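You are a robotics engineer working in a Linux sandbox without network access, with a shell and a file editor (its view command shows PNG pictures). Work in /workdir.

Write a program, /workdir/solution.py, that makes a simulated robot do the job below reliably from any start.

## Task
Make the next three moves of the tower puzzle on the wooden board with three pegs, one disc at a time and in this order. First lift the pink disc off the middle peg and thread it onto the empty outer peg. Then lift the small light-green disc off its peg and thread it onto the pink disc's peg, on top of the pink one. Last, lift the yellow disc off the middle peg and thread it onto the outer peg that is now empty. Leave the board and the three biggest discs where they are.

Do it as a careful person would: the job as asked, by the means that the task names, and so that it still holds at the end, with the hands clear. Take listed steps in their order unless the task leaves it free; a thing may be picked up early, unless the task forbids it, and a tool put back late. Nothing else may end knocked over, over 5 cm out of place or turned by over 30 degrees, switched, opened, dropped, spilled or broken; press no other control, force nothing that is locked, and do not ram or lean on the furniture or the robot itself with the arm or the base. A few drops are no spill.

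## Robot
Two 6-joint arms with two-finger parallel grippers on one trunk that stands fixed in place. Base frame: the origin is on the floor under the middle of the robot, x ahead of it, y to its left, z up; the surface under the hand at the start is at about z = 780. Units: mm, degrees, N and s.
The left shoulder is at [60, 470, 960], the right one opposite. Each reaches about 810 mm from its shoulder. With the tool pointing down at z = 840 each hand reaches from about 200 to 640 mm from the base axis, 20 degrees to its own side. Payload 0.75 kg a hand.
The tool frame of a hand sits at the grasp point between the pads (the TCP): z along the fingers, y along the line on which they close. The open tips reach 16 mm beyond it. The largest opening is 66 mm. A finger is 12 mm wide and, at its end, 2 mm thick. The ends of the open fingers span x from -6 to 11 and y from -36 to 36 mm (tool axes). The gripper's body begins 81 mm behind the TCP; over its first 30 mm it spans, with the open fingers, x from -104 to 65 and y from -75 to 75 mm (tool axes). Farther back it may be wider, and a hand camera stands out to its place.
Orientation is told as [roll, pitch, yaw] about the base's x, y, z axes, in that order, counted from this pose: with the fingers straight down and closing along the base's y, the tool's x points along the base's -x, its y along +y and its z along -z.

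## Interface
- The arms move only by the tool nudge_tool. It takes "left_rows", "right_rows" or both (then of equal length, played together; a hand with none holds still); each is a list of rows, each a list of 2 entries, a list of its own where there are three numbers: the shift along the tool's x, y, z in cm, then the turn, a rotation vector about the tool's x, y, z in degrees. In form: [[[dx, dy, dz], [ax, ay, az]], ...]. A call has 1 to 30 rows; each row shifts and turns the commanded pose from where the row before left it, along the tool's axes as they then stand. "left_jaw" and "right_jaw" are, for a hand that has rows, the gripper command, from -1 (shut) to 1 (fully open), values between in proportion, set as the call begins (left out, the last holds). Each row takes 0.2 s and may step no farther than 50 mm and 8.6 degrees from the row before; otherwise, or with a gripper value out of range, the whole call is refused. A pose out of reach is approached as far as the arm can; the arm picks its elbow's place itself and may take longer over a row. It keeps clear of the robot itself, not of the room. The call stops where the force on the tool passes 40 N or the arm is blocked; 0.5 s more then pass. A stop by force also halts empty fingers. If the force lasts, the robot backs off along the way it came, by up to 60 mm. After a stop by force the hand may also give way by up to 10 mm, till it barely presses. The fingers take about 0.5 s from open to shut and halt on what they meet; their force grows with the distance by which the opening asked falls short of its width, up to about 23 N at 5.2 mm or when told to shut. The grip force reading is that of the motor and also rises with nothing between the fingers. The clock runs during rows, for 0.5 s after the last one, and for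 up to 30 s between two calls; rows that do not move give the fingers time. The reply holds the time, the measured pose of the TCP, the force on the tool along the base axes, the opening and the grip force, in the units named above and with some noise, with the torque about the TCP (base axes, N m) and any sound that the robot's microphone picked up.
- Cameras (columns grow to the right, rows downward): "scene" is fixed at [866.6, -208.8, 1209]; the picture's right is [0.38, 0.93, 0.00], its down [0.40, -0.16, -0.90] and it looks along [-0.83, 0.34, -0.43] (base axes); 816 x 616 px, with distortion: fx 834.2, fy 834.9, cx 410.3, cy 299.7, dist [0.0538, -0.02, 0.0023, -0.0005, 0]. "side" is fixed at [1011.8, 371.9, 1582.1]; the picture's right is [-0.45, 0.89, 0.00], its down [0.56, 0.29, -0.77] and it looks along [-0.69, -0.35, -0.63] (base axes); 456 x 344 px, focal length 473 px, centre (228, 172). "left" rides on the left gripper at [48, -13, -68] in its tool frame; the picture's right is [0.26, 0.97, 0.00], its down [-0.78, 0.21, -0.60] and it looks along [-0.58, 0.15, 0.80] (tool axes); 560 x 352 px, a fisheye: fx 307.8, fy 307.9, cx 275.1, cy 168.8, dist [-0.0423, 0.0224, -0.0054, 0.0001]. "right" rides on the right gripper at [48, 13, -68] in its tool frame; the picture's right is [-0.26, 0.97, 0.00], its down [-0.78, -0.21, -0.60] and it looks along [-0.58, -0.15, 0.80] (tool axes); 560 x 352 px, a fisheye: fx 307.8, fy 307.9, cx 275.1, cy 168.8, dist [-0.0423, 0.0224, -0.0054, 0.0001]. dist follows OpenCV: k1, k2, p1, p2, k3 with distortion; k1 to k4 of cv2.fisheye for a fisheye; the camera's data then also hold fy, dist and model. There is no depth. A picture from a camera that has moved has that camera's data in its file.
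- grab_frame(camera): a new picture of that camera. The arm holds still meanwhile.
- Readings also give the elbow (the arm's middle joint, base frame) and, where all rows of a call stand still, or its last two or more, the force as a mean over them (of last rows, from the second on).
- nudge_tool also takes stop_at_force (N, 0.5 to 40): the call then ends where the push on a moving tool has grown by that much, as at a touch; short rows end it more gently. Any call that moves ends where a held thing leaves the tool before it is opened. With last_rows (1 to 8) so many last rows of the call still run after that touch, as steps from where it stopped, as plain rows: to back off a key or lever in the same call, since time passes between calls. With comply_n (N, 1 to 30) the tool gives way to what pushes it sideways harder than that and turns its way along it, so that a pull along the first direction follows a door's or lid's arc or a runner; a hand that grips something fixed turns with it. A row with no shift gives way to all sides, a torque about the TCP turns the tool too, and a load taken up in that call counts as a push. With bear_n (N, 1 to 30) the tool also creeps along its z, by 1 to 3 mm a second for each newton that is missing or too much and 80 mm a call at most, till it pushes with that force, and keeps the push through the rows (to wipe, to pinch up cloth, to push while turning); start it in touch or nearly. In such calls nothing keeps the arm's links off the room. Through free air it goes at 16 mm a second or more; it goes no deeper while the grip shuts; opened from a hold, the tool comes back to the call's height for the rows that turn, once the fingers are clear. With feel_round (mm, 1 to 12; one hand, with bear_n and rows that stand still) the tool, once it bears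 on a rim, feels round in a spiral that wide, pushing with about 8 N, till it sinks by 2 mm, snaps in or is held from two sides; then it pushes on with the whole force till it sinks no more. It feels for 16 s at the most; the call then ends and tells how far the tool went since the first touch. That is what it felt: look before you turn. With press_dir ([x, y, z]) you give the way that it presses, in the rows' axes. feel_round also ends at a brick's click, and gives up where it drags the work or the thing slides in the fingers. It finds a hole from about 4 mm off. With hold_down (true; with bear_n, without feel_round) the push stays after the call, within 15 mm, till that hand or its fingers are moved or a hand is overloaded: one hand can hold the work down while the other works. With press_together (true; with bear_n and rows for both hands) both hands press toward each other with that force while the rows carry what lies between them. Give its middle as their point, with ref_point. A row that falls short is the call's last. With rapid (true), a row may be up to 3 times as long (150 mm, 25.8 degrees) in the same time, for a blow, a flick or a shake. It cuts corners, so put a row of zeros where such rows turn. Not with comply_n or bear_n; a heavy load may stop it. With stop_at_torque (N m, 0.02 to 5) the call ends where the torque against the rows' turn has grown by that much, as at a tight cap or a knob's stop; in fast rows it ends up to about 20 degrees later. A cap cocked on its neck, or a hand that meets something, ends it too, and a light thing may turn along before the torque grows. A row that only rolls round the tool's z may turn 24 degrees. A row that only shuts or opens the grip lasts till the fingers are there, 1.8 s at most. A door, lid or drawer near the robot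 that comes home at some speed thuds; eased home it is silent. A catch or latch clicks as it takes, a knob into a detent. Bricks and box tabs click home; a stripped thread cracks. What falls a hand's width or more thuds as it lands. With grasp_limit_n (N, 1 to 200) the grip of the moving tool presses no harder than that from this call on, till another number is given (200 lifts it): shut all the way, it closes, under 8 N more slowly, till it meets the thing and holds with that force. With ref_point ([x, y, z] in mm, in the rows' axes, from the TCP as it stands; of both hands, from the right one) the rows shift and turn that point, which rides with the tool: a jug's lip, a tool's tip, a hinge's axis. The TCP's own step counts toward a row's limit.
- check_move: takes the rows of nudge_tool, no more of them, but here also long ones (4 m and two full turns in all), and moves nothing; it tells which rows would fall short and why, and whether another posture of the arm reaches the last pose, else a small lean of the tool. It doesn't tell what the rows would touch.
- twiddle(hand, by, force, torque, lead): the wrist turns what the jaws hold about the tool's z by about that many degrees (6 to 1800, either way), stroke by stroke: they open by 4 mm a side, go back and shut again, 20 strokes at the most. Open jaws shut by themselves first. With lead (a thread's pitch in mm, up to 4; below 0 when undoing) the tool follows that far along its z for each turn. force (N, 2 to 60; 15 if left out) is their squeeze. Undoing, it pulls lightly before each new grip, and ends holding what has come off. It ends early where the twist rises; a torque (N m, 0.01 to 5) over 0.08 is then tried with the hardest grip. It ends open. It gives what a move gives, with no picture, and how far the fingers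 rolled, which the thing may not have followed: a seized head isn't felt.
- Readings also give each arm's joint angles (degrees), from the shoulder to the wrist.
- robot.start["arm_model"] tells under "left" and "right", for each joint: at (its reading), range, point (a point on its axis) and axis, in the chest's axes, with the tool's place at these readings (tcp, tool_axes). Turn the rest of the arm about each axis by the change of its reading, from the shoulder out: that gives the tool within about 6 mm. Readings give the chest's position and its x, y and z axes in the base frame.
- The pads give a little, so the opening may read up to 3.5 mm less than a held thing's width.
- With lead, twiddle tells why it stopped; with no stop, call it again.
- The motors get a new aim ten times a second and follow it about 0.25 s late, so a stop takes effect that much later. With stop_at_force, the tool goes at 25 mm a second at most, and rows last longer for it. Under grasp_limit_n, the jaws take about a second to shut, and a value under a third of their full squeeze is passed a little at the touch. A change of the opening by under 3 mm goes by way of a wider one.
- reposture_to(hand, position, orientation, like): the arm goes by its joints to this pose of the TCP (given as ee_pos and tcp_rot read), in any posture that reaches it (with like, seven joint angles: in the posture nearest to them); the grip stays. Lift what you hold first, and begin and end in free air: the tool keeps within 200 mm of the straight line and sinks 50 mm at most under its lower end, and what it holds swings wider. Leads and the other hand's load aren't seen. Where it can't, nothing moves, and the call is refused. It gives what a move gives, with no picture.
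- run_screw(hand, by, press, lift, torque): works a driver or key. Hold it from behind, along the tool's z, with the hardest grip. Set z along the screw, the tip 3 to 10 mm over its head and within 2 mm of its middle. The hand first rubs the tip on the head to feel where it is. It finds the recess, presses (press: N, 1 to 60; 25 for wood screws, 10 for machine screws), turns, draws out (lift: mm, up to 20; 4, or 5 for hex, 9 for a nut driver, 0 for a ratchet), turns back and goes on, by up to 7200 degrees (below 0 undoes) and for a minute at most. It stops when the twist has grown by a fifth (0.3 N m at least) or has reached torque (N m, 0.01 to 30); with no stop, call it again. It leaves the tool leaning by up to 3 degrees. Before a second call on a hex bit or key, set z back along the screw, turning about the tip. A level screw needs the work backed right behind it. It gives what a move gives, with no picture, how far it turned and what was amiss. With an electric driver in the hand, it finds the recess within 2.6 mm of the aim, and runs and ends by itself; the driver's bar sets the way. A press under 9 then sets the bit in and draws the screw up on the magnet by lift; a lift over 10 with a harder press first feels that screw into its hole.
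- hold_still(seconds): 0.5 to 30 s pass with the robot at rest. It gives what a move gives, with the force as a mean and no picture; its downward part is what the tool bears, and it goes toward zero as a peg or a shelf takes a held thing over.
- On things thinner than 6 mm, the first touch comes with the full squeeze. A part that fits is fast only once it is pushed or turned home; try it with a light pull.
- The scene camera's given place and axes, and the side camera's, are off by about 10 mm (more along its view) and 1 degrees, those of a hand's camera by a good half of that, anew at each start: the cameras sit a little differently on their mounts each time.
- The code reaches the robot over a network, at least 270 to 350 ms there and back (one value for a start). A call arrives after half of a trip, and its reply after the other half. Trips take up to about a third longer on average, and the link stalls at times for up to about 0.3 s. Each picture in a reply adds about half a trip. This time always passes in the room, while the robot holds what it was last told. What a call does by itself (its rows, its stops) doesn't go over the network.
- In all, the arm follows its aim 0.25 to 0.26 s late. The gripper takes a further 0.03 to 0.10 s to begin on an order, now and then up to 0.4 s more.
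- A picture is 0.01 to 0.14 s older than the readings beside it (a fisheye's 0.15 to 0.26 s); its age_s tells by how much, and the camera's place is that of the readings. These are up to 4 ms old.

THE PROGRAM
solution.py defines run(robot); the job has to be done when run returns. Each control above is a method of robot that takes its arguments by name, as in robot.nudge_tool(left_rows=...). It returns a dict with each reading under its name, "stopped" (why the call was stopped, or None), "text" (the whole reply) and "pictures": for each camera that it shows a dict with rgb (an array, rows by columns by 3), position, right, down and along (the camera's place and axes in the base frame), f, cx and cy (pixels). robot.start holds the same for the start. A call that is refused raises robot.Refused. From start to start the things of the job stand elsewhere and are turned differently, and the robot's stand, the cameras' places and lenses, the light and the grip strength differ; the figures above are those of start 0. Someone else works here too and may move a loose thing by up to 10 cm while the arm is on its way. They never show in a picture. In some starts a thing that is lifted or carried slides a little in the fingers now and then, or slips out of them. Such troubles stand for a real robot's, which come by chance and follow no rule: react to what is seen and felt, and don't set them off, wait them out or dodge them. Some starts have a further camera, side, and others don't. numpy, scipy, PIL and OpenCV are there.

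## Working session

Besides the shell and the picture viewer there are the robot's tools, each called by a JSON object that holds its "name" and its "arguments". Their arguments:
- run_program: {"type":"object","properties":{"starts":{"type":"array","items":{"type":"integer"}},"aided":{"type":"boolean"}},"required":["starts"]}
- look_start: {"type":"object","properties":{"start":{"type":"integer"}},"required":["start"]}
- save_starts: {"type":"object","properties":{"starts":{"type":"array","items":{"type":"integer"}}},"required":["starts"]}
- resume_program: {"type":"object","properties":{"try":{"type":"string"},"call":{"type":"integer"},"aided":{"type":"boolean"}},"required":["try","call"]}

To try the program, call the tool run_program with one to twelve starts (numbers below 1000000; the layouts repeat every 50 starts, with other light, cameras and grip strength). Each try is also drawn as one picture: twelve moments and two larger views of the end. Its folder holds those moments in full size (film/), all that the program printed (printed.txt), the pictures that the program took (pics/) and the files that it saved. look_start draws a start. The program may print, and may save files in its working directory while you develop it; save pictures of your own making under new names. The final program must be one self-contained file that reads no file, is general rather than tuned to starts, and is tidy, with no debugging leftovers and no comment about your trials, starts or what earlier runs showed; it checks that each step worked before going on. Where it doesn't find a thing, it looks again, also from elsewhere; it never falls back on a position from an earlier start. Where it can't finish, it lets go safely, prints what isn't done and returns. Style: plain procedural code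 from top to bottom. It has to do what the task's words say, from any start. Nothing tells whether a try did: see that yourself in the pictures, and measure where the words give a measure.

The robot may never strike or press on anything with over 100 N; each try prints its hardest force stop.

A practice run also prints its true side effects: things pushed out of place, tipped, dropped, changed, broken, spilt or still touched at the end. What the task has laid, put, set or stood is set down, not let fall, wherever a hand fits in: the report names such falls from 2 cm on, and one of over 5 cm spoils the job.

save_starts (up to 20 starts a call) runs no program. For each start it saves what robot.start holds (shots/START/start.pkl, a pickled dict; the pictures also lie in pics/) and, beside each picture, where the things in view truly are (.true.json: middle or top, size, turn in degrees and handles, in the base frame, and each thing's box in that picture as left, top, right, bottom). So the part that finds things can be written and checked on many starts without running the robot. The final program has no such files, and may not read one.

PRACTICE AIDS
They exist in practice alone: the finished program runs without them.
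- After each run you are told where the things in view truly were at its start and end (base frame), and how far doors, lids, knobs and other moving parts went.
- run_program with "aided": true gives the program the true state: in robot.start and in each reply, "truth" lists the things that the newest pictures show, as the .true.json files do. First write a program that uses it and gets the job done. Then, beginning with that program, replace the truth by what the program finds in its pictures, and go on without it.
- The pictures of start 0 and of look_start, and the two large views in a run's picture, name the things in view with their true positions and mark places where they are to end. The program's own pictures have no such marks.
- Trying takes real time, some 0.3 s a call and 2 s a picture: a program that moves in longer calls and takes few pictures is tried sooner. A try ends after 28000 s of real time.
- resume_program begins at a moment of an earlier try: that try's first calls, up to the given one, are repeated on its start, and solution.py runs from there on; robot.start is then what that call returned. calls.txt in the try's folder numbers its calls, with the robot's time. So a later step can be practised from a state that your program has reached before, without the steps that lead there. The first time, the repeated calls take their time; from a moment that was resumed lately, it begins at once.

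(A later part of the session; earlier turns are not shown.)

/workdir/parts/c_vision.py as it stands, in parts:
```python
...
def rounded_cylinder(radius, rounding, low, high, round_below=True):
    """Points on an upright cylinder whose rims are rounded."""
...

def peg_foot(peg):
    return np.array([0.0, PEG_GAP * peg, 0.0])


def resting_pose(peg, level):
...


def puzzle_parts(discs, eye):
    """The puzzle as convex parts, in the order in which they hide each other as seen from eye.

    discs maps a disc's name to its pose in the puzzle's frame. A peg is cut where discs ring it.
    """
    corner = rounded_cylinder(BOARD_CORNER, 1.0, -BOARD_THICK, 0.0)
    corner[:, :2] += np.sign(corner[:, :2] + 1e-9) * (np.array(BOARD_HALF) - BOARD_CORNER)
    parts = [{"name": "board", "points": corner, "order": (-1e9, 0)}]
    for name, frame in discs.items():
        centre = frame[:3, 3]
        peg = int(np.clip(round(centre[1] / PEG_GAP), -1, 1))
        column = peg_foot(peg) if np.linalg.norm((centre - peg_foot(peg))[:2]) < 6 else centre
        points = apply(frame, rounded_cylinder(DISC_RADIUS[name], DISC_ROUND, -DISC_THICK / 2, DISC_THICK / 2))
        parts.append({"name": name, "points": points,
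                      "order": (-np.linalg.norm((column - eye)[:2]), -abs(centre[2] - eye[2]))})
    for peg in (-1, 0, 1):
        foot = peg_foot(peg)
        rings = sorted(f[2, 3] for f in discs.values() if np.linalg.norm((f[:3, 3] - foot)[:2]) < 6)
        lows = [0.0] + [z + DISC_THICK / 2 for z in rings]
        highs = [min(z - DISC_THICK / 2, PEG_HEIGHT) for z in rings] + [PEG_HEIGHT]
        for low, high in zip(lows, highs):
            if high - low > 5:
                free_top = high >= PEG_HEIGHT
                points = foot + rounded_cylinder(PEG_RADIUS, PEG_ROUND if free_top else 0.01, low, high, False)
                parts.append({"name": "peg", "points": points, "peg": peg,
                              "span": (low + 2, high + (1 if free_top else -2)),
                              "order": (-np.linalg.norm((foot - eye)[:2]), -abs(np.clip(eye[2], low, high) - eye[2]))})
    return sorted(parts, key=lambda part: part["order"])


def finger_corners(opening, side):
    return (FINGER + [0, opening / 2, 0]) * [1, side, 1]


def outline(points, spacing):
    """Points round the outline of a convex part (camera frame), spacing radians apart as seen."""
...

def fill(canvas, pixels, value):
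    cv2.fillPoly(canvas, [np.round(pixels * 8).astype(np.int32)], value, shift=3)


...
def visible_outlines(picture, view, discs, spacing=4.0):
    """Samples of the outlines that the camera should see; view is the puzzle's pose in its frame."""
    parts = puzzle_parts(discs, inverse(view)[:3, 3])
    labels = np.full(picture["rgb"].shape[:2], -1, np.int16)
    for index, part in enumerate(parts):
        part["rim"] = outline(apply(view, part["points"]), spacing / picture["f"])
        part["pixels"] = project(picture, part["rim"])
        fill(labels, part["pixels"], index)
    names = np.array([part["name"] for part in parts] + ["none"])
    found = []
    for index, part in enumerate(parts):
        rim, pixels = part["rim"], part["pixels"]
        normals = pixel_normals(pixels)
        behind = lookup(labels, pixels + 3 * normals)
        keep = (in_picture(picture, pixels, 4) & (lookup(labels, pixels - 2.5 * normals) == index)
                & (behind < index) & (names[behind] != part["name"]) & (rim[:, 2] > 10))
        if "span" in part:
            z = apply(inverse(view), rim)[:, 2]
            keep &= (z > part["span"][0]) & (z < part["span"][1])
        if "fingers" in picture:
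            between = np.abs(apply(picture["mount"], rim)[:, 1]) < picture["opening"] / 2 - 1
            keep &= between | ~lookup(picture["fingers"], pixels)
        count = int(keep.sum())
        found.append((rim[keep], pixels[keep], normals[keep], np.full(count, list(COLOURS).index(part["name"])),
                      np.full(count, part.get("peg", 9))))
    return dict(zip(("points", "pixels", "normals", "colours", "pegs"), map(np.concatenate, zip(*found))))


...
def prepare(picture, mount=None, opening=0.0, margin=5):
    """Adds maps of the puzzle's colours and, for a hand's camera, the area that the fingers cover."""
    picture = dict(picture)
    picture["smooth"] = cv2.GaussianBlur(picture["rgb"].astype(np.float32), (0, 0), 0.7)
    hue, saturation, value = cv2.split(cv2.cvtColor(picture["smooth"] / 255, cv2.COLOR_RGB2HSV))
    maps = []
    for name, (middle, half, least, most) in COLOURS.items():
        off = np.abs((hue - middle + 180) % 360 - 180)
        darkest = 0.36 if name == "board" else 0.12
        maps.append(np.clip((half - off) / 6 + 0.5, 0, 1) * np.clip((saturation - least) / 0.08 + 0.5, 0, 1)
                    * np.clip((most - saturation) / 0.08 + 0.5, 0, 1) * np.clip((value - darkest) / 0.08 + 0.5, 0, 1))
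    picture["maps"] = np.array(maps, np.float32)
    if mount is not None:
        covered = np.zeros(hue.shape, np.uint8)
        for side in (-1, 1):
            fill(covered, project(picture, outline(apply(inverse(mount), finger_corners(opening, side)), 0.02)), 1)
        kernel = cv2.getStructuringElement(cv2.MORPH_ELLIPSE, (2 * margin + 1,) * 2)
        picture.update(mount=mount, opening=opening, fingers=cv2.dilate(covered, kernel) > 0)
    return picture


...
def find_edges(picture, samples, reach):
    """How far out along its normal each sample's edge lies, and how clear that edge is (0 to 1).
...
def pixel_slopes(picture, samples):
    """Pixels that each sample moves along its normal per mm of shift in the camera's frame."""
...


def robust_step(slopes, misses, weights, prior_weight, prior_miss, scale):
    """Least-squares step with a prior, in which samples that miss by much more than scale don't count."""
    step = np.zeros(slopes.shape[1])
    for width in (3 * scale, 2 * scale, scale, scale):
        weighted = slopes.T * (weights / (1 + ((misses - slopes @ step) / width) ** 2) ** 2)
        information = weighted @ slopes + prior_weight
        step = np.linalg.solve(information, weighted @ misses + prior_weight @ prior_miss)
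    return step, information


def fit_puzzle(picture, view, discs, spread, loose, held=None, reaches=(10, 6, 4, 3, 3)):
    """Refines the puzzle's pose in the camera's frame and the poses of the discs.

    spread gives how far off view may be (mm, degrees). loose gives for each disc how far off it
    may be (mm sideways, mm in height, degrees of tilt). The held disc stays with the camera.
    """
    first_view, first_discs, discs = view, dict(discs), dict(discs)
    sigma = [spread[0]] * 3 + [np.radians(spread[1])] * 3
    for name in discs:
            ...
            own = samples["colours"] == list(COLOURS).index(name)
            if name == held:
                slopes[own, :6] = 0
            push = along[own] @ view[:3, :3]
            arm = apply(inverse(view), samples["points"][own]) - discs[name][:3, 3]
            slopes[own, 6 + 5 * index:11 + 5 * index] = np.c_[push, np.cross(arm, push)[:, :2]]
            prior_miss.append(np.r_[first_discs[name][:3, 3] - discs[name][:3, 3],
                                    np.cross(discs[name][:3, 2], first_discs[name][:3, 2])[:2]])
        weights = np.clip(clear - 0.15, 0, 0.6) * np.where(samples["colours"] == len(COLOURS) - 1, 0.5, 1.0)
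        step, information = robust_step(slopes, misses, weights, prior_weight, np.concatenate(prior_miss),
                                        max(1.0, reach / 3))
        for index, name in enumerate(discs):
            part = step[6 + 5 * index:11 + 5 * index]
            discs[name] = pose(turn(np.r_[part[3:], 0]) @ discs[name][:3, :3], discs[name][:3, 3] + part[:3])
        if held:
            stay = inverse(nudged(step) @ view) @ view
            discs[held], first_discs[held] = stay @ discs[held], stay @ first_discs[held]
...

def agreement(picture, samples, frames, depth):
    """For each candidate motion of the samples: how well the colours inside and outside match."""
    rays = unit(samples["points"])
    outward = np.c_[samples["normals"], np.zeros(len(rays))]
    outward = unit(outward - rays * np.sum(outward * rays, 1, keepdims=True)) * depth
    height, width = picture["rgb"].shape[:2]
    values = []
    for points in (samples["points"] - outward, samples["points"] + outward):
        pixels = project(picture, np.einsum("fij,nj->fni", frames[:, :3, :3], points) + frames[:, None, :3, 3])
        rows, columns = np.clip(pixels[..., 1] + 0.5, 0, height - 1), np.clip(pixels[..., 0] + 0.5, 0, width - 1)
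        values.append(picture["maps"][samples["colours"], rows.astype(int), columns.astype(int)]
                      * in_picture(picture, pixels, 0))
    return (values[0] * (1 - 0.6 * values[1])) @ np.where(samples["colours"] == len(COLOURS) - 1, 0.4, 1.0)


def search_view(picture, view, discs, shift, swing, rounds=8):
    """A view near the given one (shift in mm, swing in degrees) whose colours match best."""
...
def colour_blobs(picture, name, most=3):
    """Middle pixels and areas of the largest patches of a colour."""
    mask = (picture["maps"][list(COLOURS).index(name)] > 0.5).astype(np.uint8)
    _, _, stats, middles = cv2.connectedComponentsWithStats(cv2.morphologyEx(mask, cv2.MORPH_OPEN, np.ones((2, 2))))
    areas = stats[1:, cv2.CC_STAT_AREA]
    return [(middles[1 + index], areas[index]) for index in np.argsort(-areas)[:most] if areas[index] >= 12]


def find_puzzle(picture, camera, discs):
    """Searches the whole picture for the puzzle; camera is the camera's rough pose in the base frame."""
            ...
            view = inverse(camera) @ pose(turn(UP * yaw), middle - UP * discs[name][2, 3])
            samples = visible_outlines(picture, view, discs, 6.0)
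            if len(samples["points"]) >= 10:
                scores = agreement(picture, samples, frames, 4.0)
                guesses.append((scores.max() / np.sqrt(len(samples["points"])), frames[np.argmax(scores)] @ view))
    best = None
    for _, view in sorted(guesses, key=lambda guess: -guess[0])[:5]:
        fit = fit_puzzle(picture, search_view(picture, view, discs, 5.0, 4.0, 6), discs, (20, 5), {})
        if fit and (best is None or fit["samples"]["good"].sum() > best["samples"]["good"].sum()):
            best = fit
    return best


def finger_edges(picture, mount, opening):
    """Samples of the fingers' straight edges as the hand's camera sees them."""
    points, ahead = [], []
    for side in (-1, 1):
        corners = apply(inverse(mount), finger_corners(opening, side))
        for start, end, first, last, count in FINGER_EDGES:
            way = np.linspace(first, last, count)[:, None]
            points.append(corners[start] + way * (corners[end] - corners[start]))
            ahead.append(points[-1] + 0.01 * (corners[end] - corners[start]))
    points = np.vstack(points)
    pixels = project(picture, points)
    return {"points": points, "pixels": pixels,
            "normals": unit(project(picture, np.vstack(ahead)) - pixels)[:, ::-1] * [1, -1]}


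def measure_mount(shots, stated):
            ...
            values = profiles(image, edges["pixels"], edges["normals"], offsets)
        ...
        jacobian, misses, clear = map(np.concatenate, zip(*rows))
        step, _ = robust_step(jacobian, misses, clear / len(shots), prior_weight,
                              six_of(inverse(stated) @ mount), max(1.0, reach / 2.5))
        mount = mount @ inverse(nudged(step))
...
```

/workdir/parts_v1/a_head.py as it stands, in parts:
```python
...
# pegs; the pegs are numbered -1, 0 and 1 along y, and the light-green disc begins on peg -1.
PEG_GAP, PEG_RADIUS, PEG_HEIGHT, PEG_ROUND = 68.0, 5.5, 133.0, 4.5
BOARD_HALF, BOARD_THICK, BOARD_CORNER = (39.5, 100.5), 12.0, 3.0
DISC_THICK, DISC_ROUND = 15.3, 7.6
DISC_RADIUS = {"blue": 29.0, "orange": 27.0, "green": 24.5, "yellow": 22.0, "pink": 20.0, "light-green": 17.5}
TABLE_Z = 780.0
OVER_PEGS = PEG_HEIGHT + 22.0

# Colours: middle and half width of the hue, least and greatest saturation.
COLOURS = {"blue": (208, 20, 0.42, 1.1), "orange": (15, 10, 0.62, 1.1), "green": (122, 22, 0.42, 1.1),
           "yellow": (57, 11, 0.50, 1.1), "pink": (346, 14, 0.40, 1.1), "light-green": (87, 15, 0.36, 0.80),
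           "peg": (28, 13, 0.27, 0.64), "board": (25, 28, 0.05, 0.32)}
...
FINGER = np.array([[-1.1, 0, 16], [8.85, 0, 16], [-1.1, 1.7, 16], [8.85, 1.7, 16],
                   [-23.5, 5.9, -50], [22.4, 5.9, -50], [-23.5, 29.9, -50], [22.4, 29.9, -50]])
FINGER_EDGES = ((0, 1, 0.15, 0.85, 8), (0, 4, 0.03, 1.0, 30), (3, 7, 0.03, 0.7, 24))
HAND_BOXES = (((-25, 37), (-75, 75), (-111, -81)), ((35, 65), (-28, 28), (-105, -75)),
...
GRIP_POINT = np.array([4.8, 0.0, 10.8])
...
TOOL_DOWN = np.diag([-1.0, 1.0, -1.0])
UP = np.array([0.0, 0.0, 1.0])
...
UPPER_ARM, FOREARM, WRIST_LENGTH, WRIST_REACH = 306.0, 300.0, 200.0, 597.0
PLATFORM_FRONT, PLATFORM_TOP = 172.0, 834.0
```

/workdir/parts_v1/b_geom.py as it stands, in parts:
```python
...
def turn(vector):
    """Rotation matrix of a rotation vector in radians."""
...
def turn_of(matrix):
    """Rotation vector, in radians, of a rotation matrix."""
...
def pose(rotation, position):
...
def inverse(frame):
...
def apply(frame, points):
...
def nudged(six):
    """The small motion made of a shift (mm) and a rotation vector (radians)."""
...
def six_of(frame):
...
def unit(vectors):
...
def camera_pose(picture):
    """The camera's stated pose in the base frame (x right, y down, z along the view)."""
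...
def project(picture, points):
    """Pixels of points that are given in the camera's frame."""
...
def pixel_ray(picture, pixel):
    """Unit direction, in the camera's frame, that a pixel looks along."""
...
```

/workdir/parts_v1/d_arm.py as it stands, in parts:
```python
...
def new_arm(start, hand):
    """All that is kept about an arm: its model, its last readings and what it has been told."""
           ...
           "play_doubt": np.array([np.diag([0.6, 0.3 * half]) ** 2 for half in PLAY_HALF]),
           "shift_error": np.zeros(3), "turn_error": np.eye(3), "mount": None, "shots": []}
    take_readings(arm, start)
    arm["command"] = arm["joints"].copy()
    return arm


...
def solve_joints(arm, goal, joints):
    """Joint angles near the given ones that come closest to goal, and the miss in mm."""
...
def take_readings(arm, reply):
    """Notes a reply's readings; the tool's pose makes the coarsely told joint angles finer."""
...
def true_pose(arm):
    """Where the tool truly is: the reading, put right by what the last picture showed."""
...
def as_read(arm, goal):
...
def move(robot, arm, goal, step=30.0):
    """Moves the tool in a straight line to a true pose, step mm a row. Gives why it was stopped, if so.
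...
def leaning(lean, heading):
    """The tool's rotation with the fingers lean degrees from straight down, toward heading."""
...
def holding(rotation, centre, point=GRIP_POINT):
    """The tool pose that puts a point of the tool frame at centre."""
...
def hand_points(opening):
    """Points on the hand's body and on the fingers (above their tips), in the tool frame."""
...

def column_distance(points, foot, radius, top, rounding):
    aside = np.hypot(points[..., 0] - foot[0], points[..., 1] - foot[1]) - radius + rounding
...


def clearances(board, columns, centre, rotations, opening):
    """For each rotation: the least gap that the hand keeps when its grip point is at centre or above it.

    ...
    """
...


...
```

View /workdir/dbg/z.png

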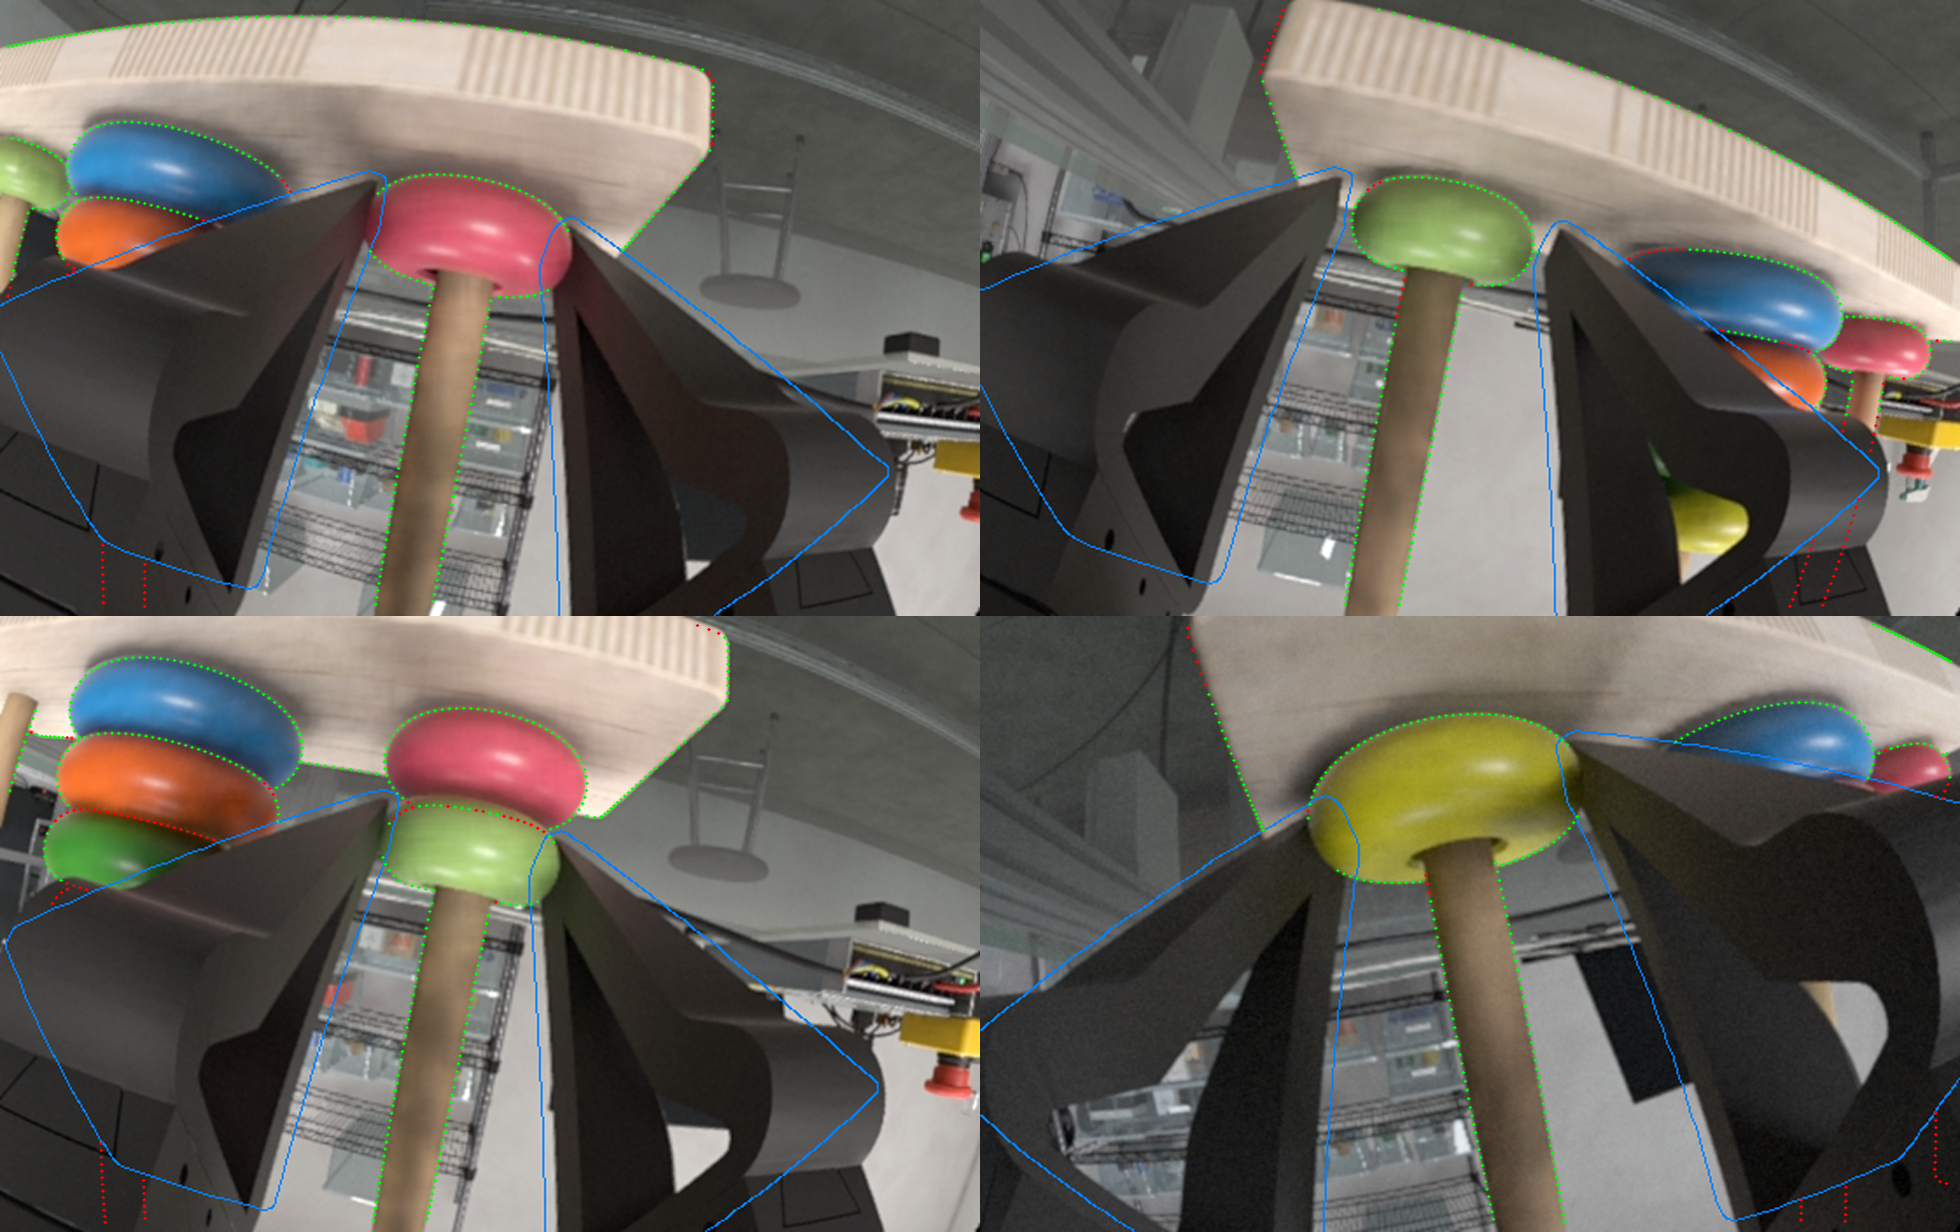

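```bash
cd /workdir && python3 - <<'E'
s=open('parts/a_head.py').read()
s=s.replace('''PEG_GAP, PEG_RADIUS, PEG_HEIGHT, PEG_ROUND = 68.0, 5.5, 133.0, 4.5
BOARD_HALF, BOARD_THICK, BOARD_CORNER = (39.5, 100.5), 12.0, 3.0''','''PEG_GAP, PEG_RADIUS, PEG_HEIGHT, PEG_ROUND = 68.0, 5.4, 132.8, 4.7
BOARD_HALF, BOARD_THICK, BOARD_CORNER = (39.5, 100.2), 12.0, 3.0''')
s=s.replace('''{"blue": 29.0, "orange": 27.0, "green": 24.5, "yellow": 22.0, "pink": 20.0, "light-green": 17.5}''','''{"blue": 28.8, "orange": 26.7, "green": 24.3, "yellow": 21.9, "pink": 19.6, "light-green": 17.2}''')
s=s.replace('''OVER_PEGS = PEG_HEIGHT + 22.0
''','''OVER_PEGS = PEG_HEIGHT + 25.0

# The job: what the pegs bear at first, from the bottom up, and each move's disc and peg.
FIRST_STACKS = {-1: ("light-green",), 0: ("blue", "orange", "green", "yellow", "pink"), 1: ()}
MOVES = (("pink", 1), ("light-green", 1), ("yellow", -1))
ATTEMPTS = 8
''')
s=s.replace('''FINGER_EDGES =''','''FINGER_ROOT = np.array([[x, y, z] for x in (-25, 22) for y, z in ((8, -50), (26, -38), (40, -50), (40, -80), (8, -80))])
FINGER_EDGES =''')
open('parts/a_head.py','w').write(s)

s=open('parts/c_vision.py').read()
s=s.replace('''def peg_foot(peg):''','''def disc_points(name):
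    return rounded_cylinder(DISC_RADIUS[name], DISC_ROUND, -DISC_THICK / 2, DISC_THICK / 2)


def peg_foot(peg):''')
s=s.replace('''def puzzle_parts(discs, eye):''','''def peg_near(point, within):
    """The peg whose axis passes that near to a point of the puzzle's frame, or None."""
    peg = int(np.clip(round(point[1] / PEG_GAP), -1, 1))
    return peg if np.linalg.norm((point - peg_foot(peg))[:2]) < within else None


def puzzle_parts(discs, eye):''')
s=s.replace('''        peg = int(np.clip(round(centre[1] / PEG_GAP), -1, 1))
        column = peg_foot(peg) if np.linalg.norm((centre - peg_foot(peg))[:2]) < 6 else centre
        points = apply(frame, rounded_cylinder(DISC_RADIUS[name], DISC_ROUND, -DISC_THICK / 2, DISC_THICK / 2))
        parts.append({"name": name, "points": points,
''','''        peg = peg_near(centre, 6)
        column = centre if peg is None else peg_foot(peg)
        parts.append({"name": name, "points": apply(frame, disc_points(name)),
''')
s=s.replace('''if np.linalg.norm((f[:3, 3] - foot)[:2]) < 6)''','''if peg_near(f[:3, 3], 6) == peg)''')
s=s.replace('''parts.append({"name": "peg", "points": points, "peg": peg,
                              "span"''','''parts.append({"name": "peg", "points": points, "span"''')
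s=s.replace('''def finger_corners(opening, side):
    return (FINGER + [0, opening / 2, 0]) * [1, side, 1]''','''def finger_corners(opening, side, shape=FINGER):
    return (shape + [0, opening / 2, 0]) * [1, side, 1]''')
s=s.replace('''        count = int(keep.sum())
        found.append((rim[keep], pixels[keep], normals[keep], np.full(count, list(COLOURS).index(part["name"])),
                      np.full(count, part.get("peg", 9))))
    return dict(zip(("points", "pixels", "normals", "colours", "pegs"), map(np.concatenate, zip(*found))))''','''        found.append((rim[keep], pixels[keep], normals[keep], np.full(keep.sum(), colour_index(part["name"]))))
    return dict(zip(("points", "pixels", "normals", "colours"), map(np.concatenate, zip(*found))))''')
s=s.replace('''def fill(canvas''','''def colour_index(name):
    return list(COLOURS).index(name)


def fill(canvas''')
s=s.replace('''        for side in (-1, 1):
            fill(covered, project(picture, outline(apply(inverse(mount), finger_corners(opening, side)), 0.02)), 1)
''','''        for side, shape in ((-1, FINGER), (1, FINGER), (-1, FINGER_ROOT), (1, FINGER_ROOT)):
            corners = apply(inverse(mount), finger_corners(opening, side, shape))
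            fill(covered, project(picture, outline(corners, 0.02)), 1)
''')
old=s[s.index('def fit_puzzle'):s.index('def agreement')]
new='''def fit_puzzle(picture, view, discs, spread, loose, reaches=(10, 6, 4, 3, 3)):
    """Refines the puzzle's pose in the camera's frame and the poses of the discs.

    spread gives how far off view may be (mm, degrees). loose gives for a disc that is on no stack
    how far off it may be (mm sideways, mm in height, degrees of tilt).
    """
    first_view, first_discs, discs = view, discs, dict(discs)
    sigma = [spread[0]] * 3 + [np.radians(spread[1])] * 3
    for name in discs:
        sideways, height, tilt = loose.get(name, (1.0, 0.05, 0.05))
        sigma += [sideways, sideways, height, np.radians(tilt), np.radians(tilt)]
    prior_weight = np.diag(1 / np.square(sigma))
    for reach in reaches:
        samples = visible_outlines(picture, view, discs)
        if len(samples["points"]) < 12:
            return None
        misses, clear = find_edges(picture, samples, reach)
        along = pixel_slopes(picture, samples)
        slopes = np.zeros((len(misses), len(sigma)))
        slopes[:, :6] = np.c_[along, np.cross(samples["points"], along)]
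        prior_miss = [six_of(first_view @ inverse(view))]
        for index, name in enumerate(discs):
            own = samples["colours"] == colour_index(name)
            push = along[own] @ view[:3, :3]
            lever = apply(inverse(view), samples["points"][own]) - discs[name][:3, 3]
            slopes[own, 6 + 5 * index:11 + 5 * index] = np.c_[push, np.cross(lever, push)[:, :2]]
            prior_miss.append(np.r_[first_discs[name][:3, 3] - discs[name][:3, 3],
                                    np.cross(discs[name][:3, 2], first_discs[name][:3, 2])[:2]])
        weights = np.clip(clear - 0.15, 0, 0.6) * np.where(samples["colours"] == colour_index("board"), 0.5, 1.0)
        step = robust_step(slopes, misses, weights, prior_weight, np.concatenate(prior_miss), max(1.0, reach / 3))
        for index, name in enumerate(discs):
            discs[name] = shifted_disc(discs[name], step[6 + 5 * index:11 + 5 * index])
        view = nudged(step) @ view
    samples["good"] = (clear > 0.2) & (np.abs(misses - slopes @ step) < 1.5)
    return {"view": view, "discs": discs, "samples": samples}


def share_seen(fit, *names):
    """The share of the named parts' outlines that was found, and the number of samples looked for."""
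    own = np.isin(fit["samples"]["colours"], [colour_index(name) for name in names])
    return fit["samples"]["good"][own].sum() / max(own.sum(), 1), own.sum()


def convincing(fit, names):
    """Whether a fit has found the pegs, and none of the named discs is missing from its place."""
    if fit is None:
        return False
    peg_share, peg_count = share_seen(fit, "peg")
    disc_share, disc_count = share_seen(fit, *names)
    missing = [name for name in names if share_seen(fit, name)[0] < 0.15 and share_seen(fit, name)[1] > 15]
    return (peg_share > 0.55 and peg_count > 30 and (disc_share > 0.5 or disc_count < 20) and not missing
            and fit["samples"]["good"].mean() > 0.5)


'''
s=s.replace(old,new)
s=s.replace('''def fit_puzzle(''','''def shifted_disc(frame, change):
    """A disc's pose after a shift (mm) and a tilt about x and y (radians)."""
    return pose(turn(np.r_[change[3:5], 0]) @ frame[:3, :3], frame[:3, 3] + change[:3])


def fit_puzzle(''')
s=s.replace('''        information = weighted @ slopes + prior_weight
        step = np.linalg.solve(information, weighted @ misses + prior_weight @ prior_miss)
    return step, information''','''        step = np.linalg.solve(weighted @ slopes + prior_weight, weighted @ misses + prior_weight @ prior_miss)
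    return step''')
s=s.replace('''        step, _ = robust_step(jacobian, misses, clear / len(shots), prior_weight,
                              six_of''','''        step = robust_step(jacobian, misses, clear / len(shots), prior_weight,
                           six_of''')
s=s.replace('''samples["colours"] == len(COLOURS) - 1''','''samples["colours"] == colour_index("board")''')
s=s.replace('''picture["maps"][list(COLOURS).index(name)]''','''picture["maps"][colour_index(name)]''')
s=s.replace('''        if fit and (best is None or''','''        if convincing(fit, discs) and (best is None or''')
s=s.replace('''def finger_edges(''','''def search_disc(picture, view, frame, name, shift, swing):
    """A pose near the given one (shift in mm, swing in degrees) in which a disc best covers its colour."""
    gain = picture["maps"][colour_index(name)] - 0.4
    hidden = (picture["maps"][colour_index("peg")] > 0.5) | picture.get("fingers", False)
    gain[hidden] = np.maximum(gain[hidden], 0)
    random, points = np.random.default_rng(0), disc_points(name)[::3]
    sigma = np.r_[[shift] * 3, np.radians([swing] * 2)]
    for _ in range(8):
        trials, scores = random.normal(size=(80, 5)) * sigma, []
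        for trial in trials:
            pixels = project(picture, apply(view @ shifted_disc(frame, trial), points))
            covered = cv2.fillConvexPoly(np.zeros(gain.shape, np.uint8), cv2.convexHull(np.round(pixels).astype(np.int32)), 1)
            scores.append(cv2.mean(gain, covered)[0] * cv2.countNonZero(covered))
        best = trials[np.argsort(scores)[-8:]]
        frame, sigma = shifted_disc(frame, best.mean(0)), 0.45 * sigma + 0.55 * best.std(0)
    return frame


def fit_disc(picture, view, discs, name, frame, doubt):
    """Refines one disc's pose. Gives the share of its outline that was found, and the pose."""
    fit = fit_puzzle(picture, view, {**discs, name: frame}, (0.01, 0.001), {name: doubt})
    if fit is None or share_seen(fit, name)[1] < 12:
        return 0.0, frame
    return share_seen(fit, name)[0], fit["discs"][name]


def follow_disc(picture, view, discs, name, frame):
    """Like fit_disc, for a disc that may have shifted or turned a good deal."""
    best = fit_disc(picture, view, discs, name, frame, (3, 3, 6))
    for shift, swing in ((4, 8), (7, 30)):
        if best[0] < 0.85:
            other = fit_disc(picture, view, discs, name, search_disc(picture, view, frame, name, shift, swing), (3, 3, 6))
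            best = other if other[0] > best[0] + 0.08 else best
    return best


def spot_stray(picture, view, discs, name):
    """The pose of a disc that lies loose on the board or the table, or None."""
    eye = inverse(view)
    for pixel, _ in colour_blobs(picture, name):
        ray = eye[:3, :3] @ pixel_ray(picture, pixel)
        if ray[2] > -0.15:
            continue
        for floor in (0.0, -BOARD_THICK):
            centre = eye[:3, 3] + ray * (floor + DISC_THICK / 2 - eye[2, 3]) / ray[2]
            if np.all(np.abs(centre[:2]) < BOARD_HALF):
                break
        share, frame = fit_disc(picture, view, discs, name, pose(np.eye(3), centre), (6, 1, 2))
        if share < 0.85:
            share, frame = follow_disc(picture, view, discs, name, frame)
        if share > 0.7 and -BOARD_THICK - 5 < frame[2, 3] < 60 and peg_near(frame[:3, 3], 10) is None:
            return frame
    return None


def finger_edges(''')
open('parts/c_vision.py','w').write(s)

s=open('parts/d_arm.py').read()
old=s[s.index('def clearances'):]
new='''def solid_distance(aside, above, rounding=0.0):
    """Distance from an upright solid, given how far a point is beside it and above it."""
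    aside, above = aside + rounding, above + rounding
    return np.hypot(np.maximum(aside, 0), np.maximum(above, 0)) + np.minimum(np.maximum(aside, above), 0) - rounding


def clearances(board, discs, centre, rotations, opening, point):
    """For each rotation: the least gap that the hand keeps with its point at centre or above it.

    centre is in the puzzle's frame, the rotations are in the base frame.
    """
    turned = board[:3, :3].T @ rotations
    body, fingers = ((points - point) @ turned.transpose(0, 2, 1) + centre for points in hand_points(opening))
    both = np.concatenate([body, fingers], 1)
    in_base, low = apply(board, both), body if centre[2] > DISC_THICK / 3 else both
    gaps = [solid_distance(in_base[..., 0] - PLATFORM_FRONT, in_base[..., 2] - PLATFORM_TOP) - 4,
            body[..., 2] + BOARD_THICK - 4,
            solid_distance(np.max(np.abs(low[..., :2]) - BOARD_HALF, -1), low[..., 2])]
    columns = [(peg_foot(peg), PEG_RADIUS, PEG_HEIGHT, PEG_ROUND) for peg in (-1, 0, 1)]
    columns += [(frame[:3, 3], DISC_RADIUS[name], frame[2, 3] + DISC_THICK / 2, DISC_ROUND) for name, frame in discs.items()]
    for axis, radius, top, rounding in columns:
        points = body if np.linalg.norm((axis - centre)[:2]) < 10 else both
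        aside = np.hypot(points[..., 0] - axis[0], points[..., 1] - axis[1]) - radius
        gaps.append(solid_distance(aside, points[..., 2] - top, rounding))
    return np.min([gap.min(1) for gap in gaps], 0)


def reach_and_bend(arm, centre, rotations, point):
    """For each rotation: how far the wrist is from the shoulder, and by how many degrees it is bent."""
    fingers = rotations[:, :, 2] @ arm["turn_error"]
    wrists = centre - rotations @ point - arm["shift_error"] - WRIST_LENGTH * fingers - arm["points"][1]
    span = np.linalg.norm(wrists, axis=1)
    slope = np.arcsin(wrists[:, 2] / span) - np.arccos(np.clip((FOREARM ** 2 + span ** 2 - UPPER_ARM ** 2)
                                                               / (2 * FOREARM * span), -1, 1))
    forearms = np.c_[unit(wrists[:, :2]) * np.cos(slope)[:, None], np.sin(slope)]
    return span, np.degrees(np.arccos(np.clip(np.sum(forearms * fingers, 1), -1, 1)))


def joints_allow(arm, goal):
    """Whether the joints' ranges allow this true pose of the tool."""
    goal = as_read(arm, goal)
    aim = goal[:3, 3] - WRIST_LENGTH * goal[:3, 2] - arm["points"][1]
    swing = np.degrees(np.arctan2(-arm["side"] * aim[1], aim[0]))
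    heading = np.degrees(np.arctan2(-goal[0, 1], goal[1, 1]))
    joints, miss = solve_joints(arm, goal, np.array([swing, 25.0, 70.0, 0.0, 85.0, swing + arm["side"] * heading]))
    return miss < 0.5 and joints[4] > 0 and abs(joints[3]) < 130


def best_hold(arm, board, discs, centre, rotations, penalties, opening, point=GRIP_POINT):
    """Which of the rotations suits best for working at centre and straight above it: (cost, rotation).

    The cost is endless if none will do.
    """
    ends = apply(board, [centre, np.r_[centre[:2], OVER_PEGS]])
    reaches, bends = zip(*(reach_and_bend(arm, end, rotations, point) for end in ends))
    reach, bend = np.max(reaches, 0), np.min(bends, 0)
    headings = np.degrees(np.arctan2(-rotations[:, 0, 1], rotations[:, 1, 1]))
    costs = (penalties + np.clip(reach - 565, 0, None) ** 2 / 100 + np.clip(35 - bend, 0, None) ** 2 / 40
             + (headings / 30) ** 2)
    near = np.flatnonzero((reach < WRIST_REACH) & (bend > 16))
    if len(near):
        gaps = clearances(board, discs, centre, rotations[near], opening, point)
        costs = np.where(gaps > 1, costs[near] + np.clip(14 - gaps, 0, None) ** 2 / 8, np.inf)
        for index in np.argsort(costs)[:10]:
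            rotation = rotations[near[index]]
            if np.isfinite(costs[index]) and all(joints_allow(arm, holding(rotation, end, point)) for end in ends):
                return costs[index], rotation
    return np.inf, None


def all_headings(arm, rotation):
    """The rotation, turned about the upright to every heading that may suit this arm."""
    return np.array([turn(UP * np.radians(-arm["side"] * heading)) @ rotation for heading in range(-115, 176, 5)])


def grip_opening(name):
    return 2 * DISC_RADIUS[name] + 10


def plan_put(arm, board, discs, name, centre, in_hand, tilts=(0, -5, 5, -10, 10)):
    """How to hold the hand to bring a held disc down level to centre: (cost, rotation)."""
    normal = in_hand[:3, 2] * -np.sign(in_hand[:3, 2] @ [1, 0, 1])
    ahead = unit(np.cross([0, 1, 0], normal))
    level = np.array([ahead, np.cross(normal, ahead), normal])
    best = (np.inf, None)
    for tilt in tilts:
        if best[0] > tilt ** 2 / 4:
            rotations = all_headings(arm, turn([0, np.radians(tilt), 0]) @ level)
            hold = best_hold(arm, board, discs, centre, rotations, tilt ** 2 / 4, grip_opening(name), in_hand[:3, 3])
            best = hold if hold[0] < best[0] else best
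    return best


def plan_pick(arm, board, discs, name, frame, goal):
    """How to hold the hand to take the disc at frame so that it can go on to goal: (cost, rotation).

    A stray disc that allows no such hold is taken in any way, at a high cost, to be laid elsewhere.
    """
    best = (np.inf, None)
    stray = peg_near(frame[:3, 3], 10) is None
    for lean in (40, 45, 35, 50, 30, 55) + (15, 0) * stray:
        rotations = all_headings(arm, leaning(lean, 0))
        askew = np.degrees(np.arcsin(rotations[:, :, 1] @ board[:3, :3] @ frame[:3, 2]))
        cost, rotation = best_hold(arm, board, discs, frame[:3, 3], rotations,
                                   ((lean - 42) / 7) ** 2 + (askew / 3) ** 2, grip_opening(name))
        if cost < best[0]:
            onward = plan_put(arm, board, discs, name, goal, pose(rotation.T, GRIP_POINT), (0,))[0]
            cost += min(onward, 100) if stray else onward
            best = (cost, rotation) if cost < best[0] else best
        if best[0] < 1:
            break
    return best
'''
s=s.replace(old,new)
old=s[s.index('def column_distance'):s.index('def solid_distance')]
s=s.replace(old,'')
s=s.replace('''"turn_error": np.eye(3), "mount": None, "shots": []}
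    take_readings(arm, start)
    arm["command"] = arm["joints"].copy()
''','''"turn_error": np.eye(3)}
    take_readings(arm, start)
    picture = start["pictures"][hand]
    arm.update(command=arm["joints"], stated_mount=inverse(arm["read"]) @ camera_pose(picture),
               shots=[(picture, arm["opening"])])
''')
open('parts/d_arm.py','w').write(s)
E
cat > parts/e_job.py <<'E'


# ---------------------------------------------------------------- looking

def upright(frame):
    """The nearest pose of a board that lies flat on the table."""
    return pose(turn(UP * np.arctan2(frame[1, 0] - frame[0, 1], frame[0, 0] + frame[1, 1])),
                np.r_[frame[:2, 3], TABLE_Z + BOARD_THICK])


def stacked_discs(job):
    return {name: resting_pose(peg, level) for peg, names in job["stacks"].items() for level, name in enumerate(names)}


def top_of(job, peg):
    """Where the next disc on a peg comes to rest."""
    return resting_pose(peg, len(job["stacks"][peg]))


def look_from_room(robot, job, name=None):
    """Places the board roughly with a fixed camera. Gives where the named disc seems to lie, if seen."""
    for camera in ("scene", "side"):
        if camera in robot.start["pictures"]:
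            picture = prepare(robot.grab_frame(camera=camera)["pictures"][camera])
            fit = find_puzzle(picture, camera_pose(picture), stacked_discs(job))
            if fit:
                job["board"] = upright(camera_pose(picture) @ fit["view"])
                frame = spot_stray(picture, fit["view"], stacked_discs(job), name) if name else None
                if frame is not None or not name:
                    return frame
    return None


def hand_picture(robot, arm):
    """A picture of the hand's camera; the first few also tell how the camera sits on the hand."""
    picture = robot.grab_frame(camera=arm["hand"])["pictures"][arm["hand"]]
    if len(arm["shots"]) < 6:
        arm["shots"].append((picture, arm["opening"]))
        arm["mount"] = measure_mount(arm["shots"], arm["stated_mount"])[0]
    return prepare(picture, arm["mount"], arm["opening"])


def track_board(picture, job, arm):
    """The puzzle's pose in the camera's frame: looked for where expected, then near there, then anywhere."""
    camera, stacked = true_pose(arm) @ arm["mount"], stacked_discs(job)
    for stage in ("there", "near", "anywhere")[0 if job["board"] is not None else 2:]:
        if stage == "there":
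            view = inverse(camera) @ job["board"]
        elif stage == "near":
            view = search_view(picture, view, stacked, 6.0, 3.0)
        else:
            fit = find_puzzle(picture, camera, stacked)
            if fit is None:
                break
            view = fit["view"]
        free = {job["held"]: inverse(arm["mount"] @ view) @ job["in_hand"]} if job["held"] else job["stray"]
        fit = fit_puzzle(picture, view, {**stacked, **free}, (5, 2), dict.fromkeys(free, (6, 6, 8)))
        if convincing(fit, stacked) and (camera @ fit["view"])[2, 2] > np.cos(np.radians(12)):
            return fit["view"]
    return None


def note_board(job, arm, view):
    """Places the board beside the tool as seen, and notes by how much the arm's readings are off."""
    seen, read = inverse(arm["mount"] @ view), arm["read"]
    heading = upright(read @ inverse(seen))[:3, :3]
    if job["board"] is not None and np.linalg.norm(turn_of(heading.T @ job["board"][:3, :3])) < np.radians(9):
        heading = job["board"][:3, :3]
    job["board"] = upright(pose(heading, read[:3, 3] - heading @ seen[:3, 3]))
    tool = job["board"] @ seen
    arm["shift_error"], arm["turn_error"] = tool[:3, 3] - read[:3, 3], tool[:3, :3] @ read[:3, :3].T


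def look(robot, job, arm):
    """Looks with the hand's camera and notes where the board, the tool and a held or stray disc are.

    Gives the picture, with the puzzle's pose in it and with whether the board and the disc were seen.
    """
    picture = hand_picture(robot, arm)
    view = track_board(picture, job, arm)
    picture.update(board_seen=view is not None, disc_seen=False)
    if view is not None:
        note_board(job, arm, view)
    if job["board"] is None:
        return picture
    picture["view"] = view = inverse(true_pose(arm) @ arm["mount"]) @ job["board"]
    if job["held"]:
        to_tool = arm["mount"] @ view
        share, frame = follow_disc(picture, view, stacked_discs(job), job["held"], inverse(to_tool) @ job["in_hand"])
        picture["disc_seen"] = share > 0.75 and np.linalg.norm(apply(to_tool, frame[:3, 3]) - GRIP_POINT) < 16
        if picture["disc_seen"]:
            job["in_hand"] = to_tool @ frame
    for name, frame in job["stray"].items():
        share, frame = follow_disc(picture, view, stacked_discs(job), name, frame)
        picture["disc_seen"] = share > 0.65
        if picture["disc_seen"]:
            job["stray"][name] = frame
    return picture


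# ---------------------------------------------------------------- getting about

def work_point(job):
    return job["in_hand"][:3, 3] if job["held"] else GRIP_POINT


def where(job, arm):
    """The held disc's middle, or the empty hand's grip point, in the puzzle's frame."""
    return apply(inverse(job["board"]) @ true_pose(arm), work_point(job))


def go(robot, job, arm, point, rotation, step=8.0, tries=1):
    """Brings that middle or grip point to a point of the puzzle's frame. Gives why it was stopped, if so."""
    for _ in range(tries):
        stopped = move(robot, arm, holding(rotation, apply(job["board"], point), work_point(job)), step)
        if stopped or np.linalg.norm(where(job, arm) - point) < 2:
            break
    return stopped


def rise(robot, arm, height):
    """Takes the tool straight up to a height in the base frame, unless it is there already."""
    for _ in range(3):
        now = true_pose(arm)
        if now[2, 3] < height - 6:
            move(robot, arm, pose(now[:3, :3], np.r_[now[:2, 3], height]), 20)


def park(robot, arm):
    """Takes a hand out to its own side, well above the table."""
    rise(robot, arm, 1000)
    move(robot, arm, pose(TOOL_DOWN, [330, arm["side"] * 420, 1060]), 40)


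def hover(robot, arm, spot):
    """Takes the hand to where its camera overlooks a spot of the table, as nearly as it can reach."""
    rise(robot, arm, 960)
    aim = np.array([max(spot[0] - 85, 170), spot[1], 985.0])
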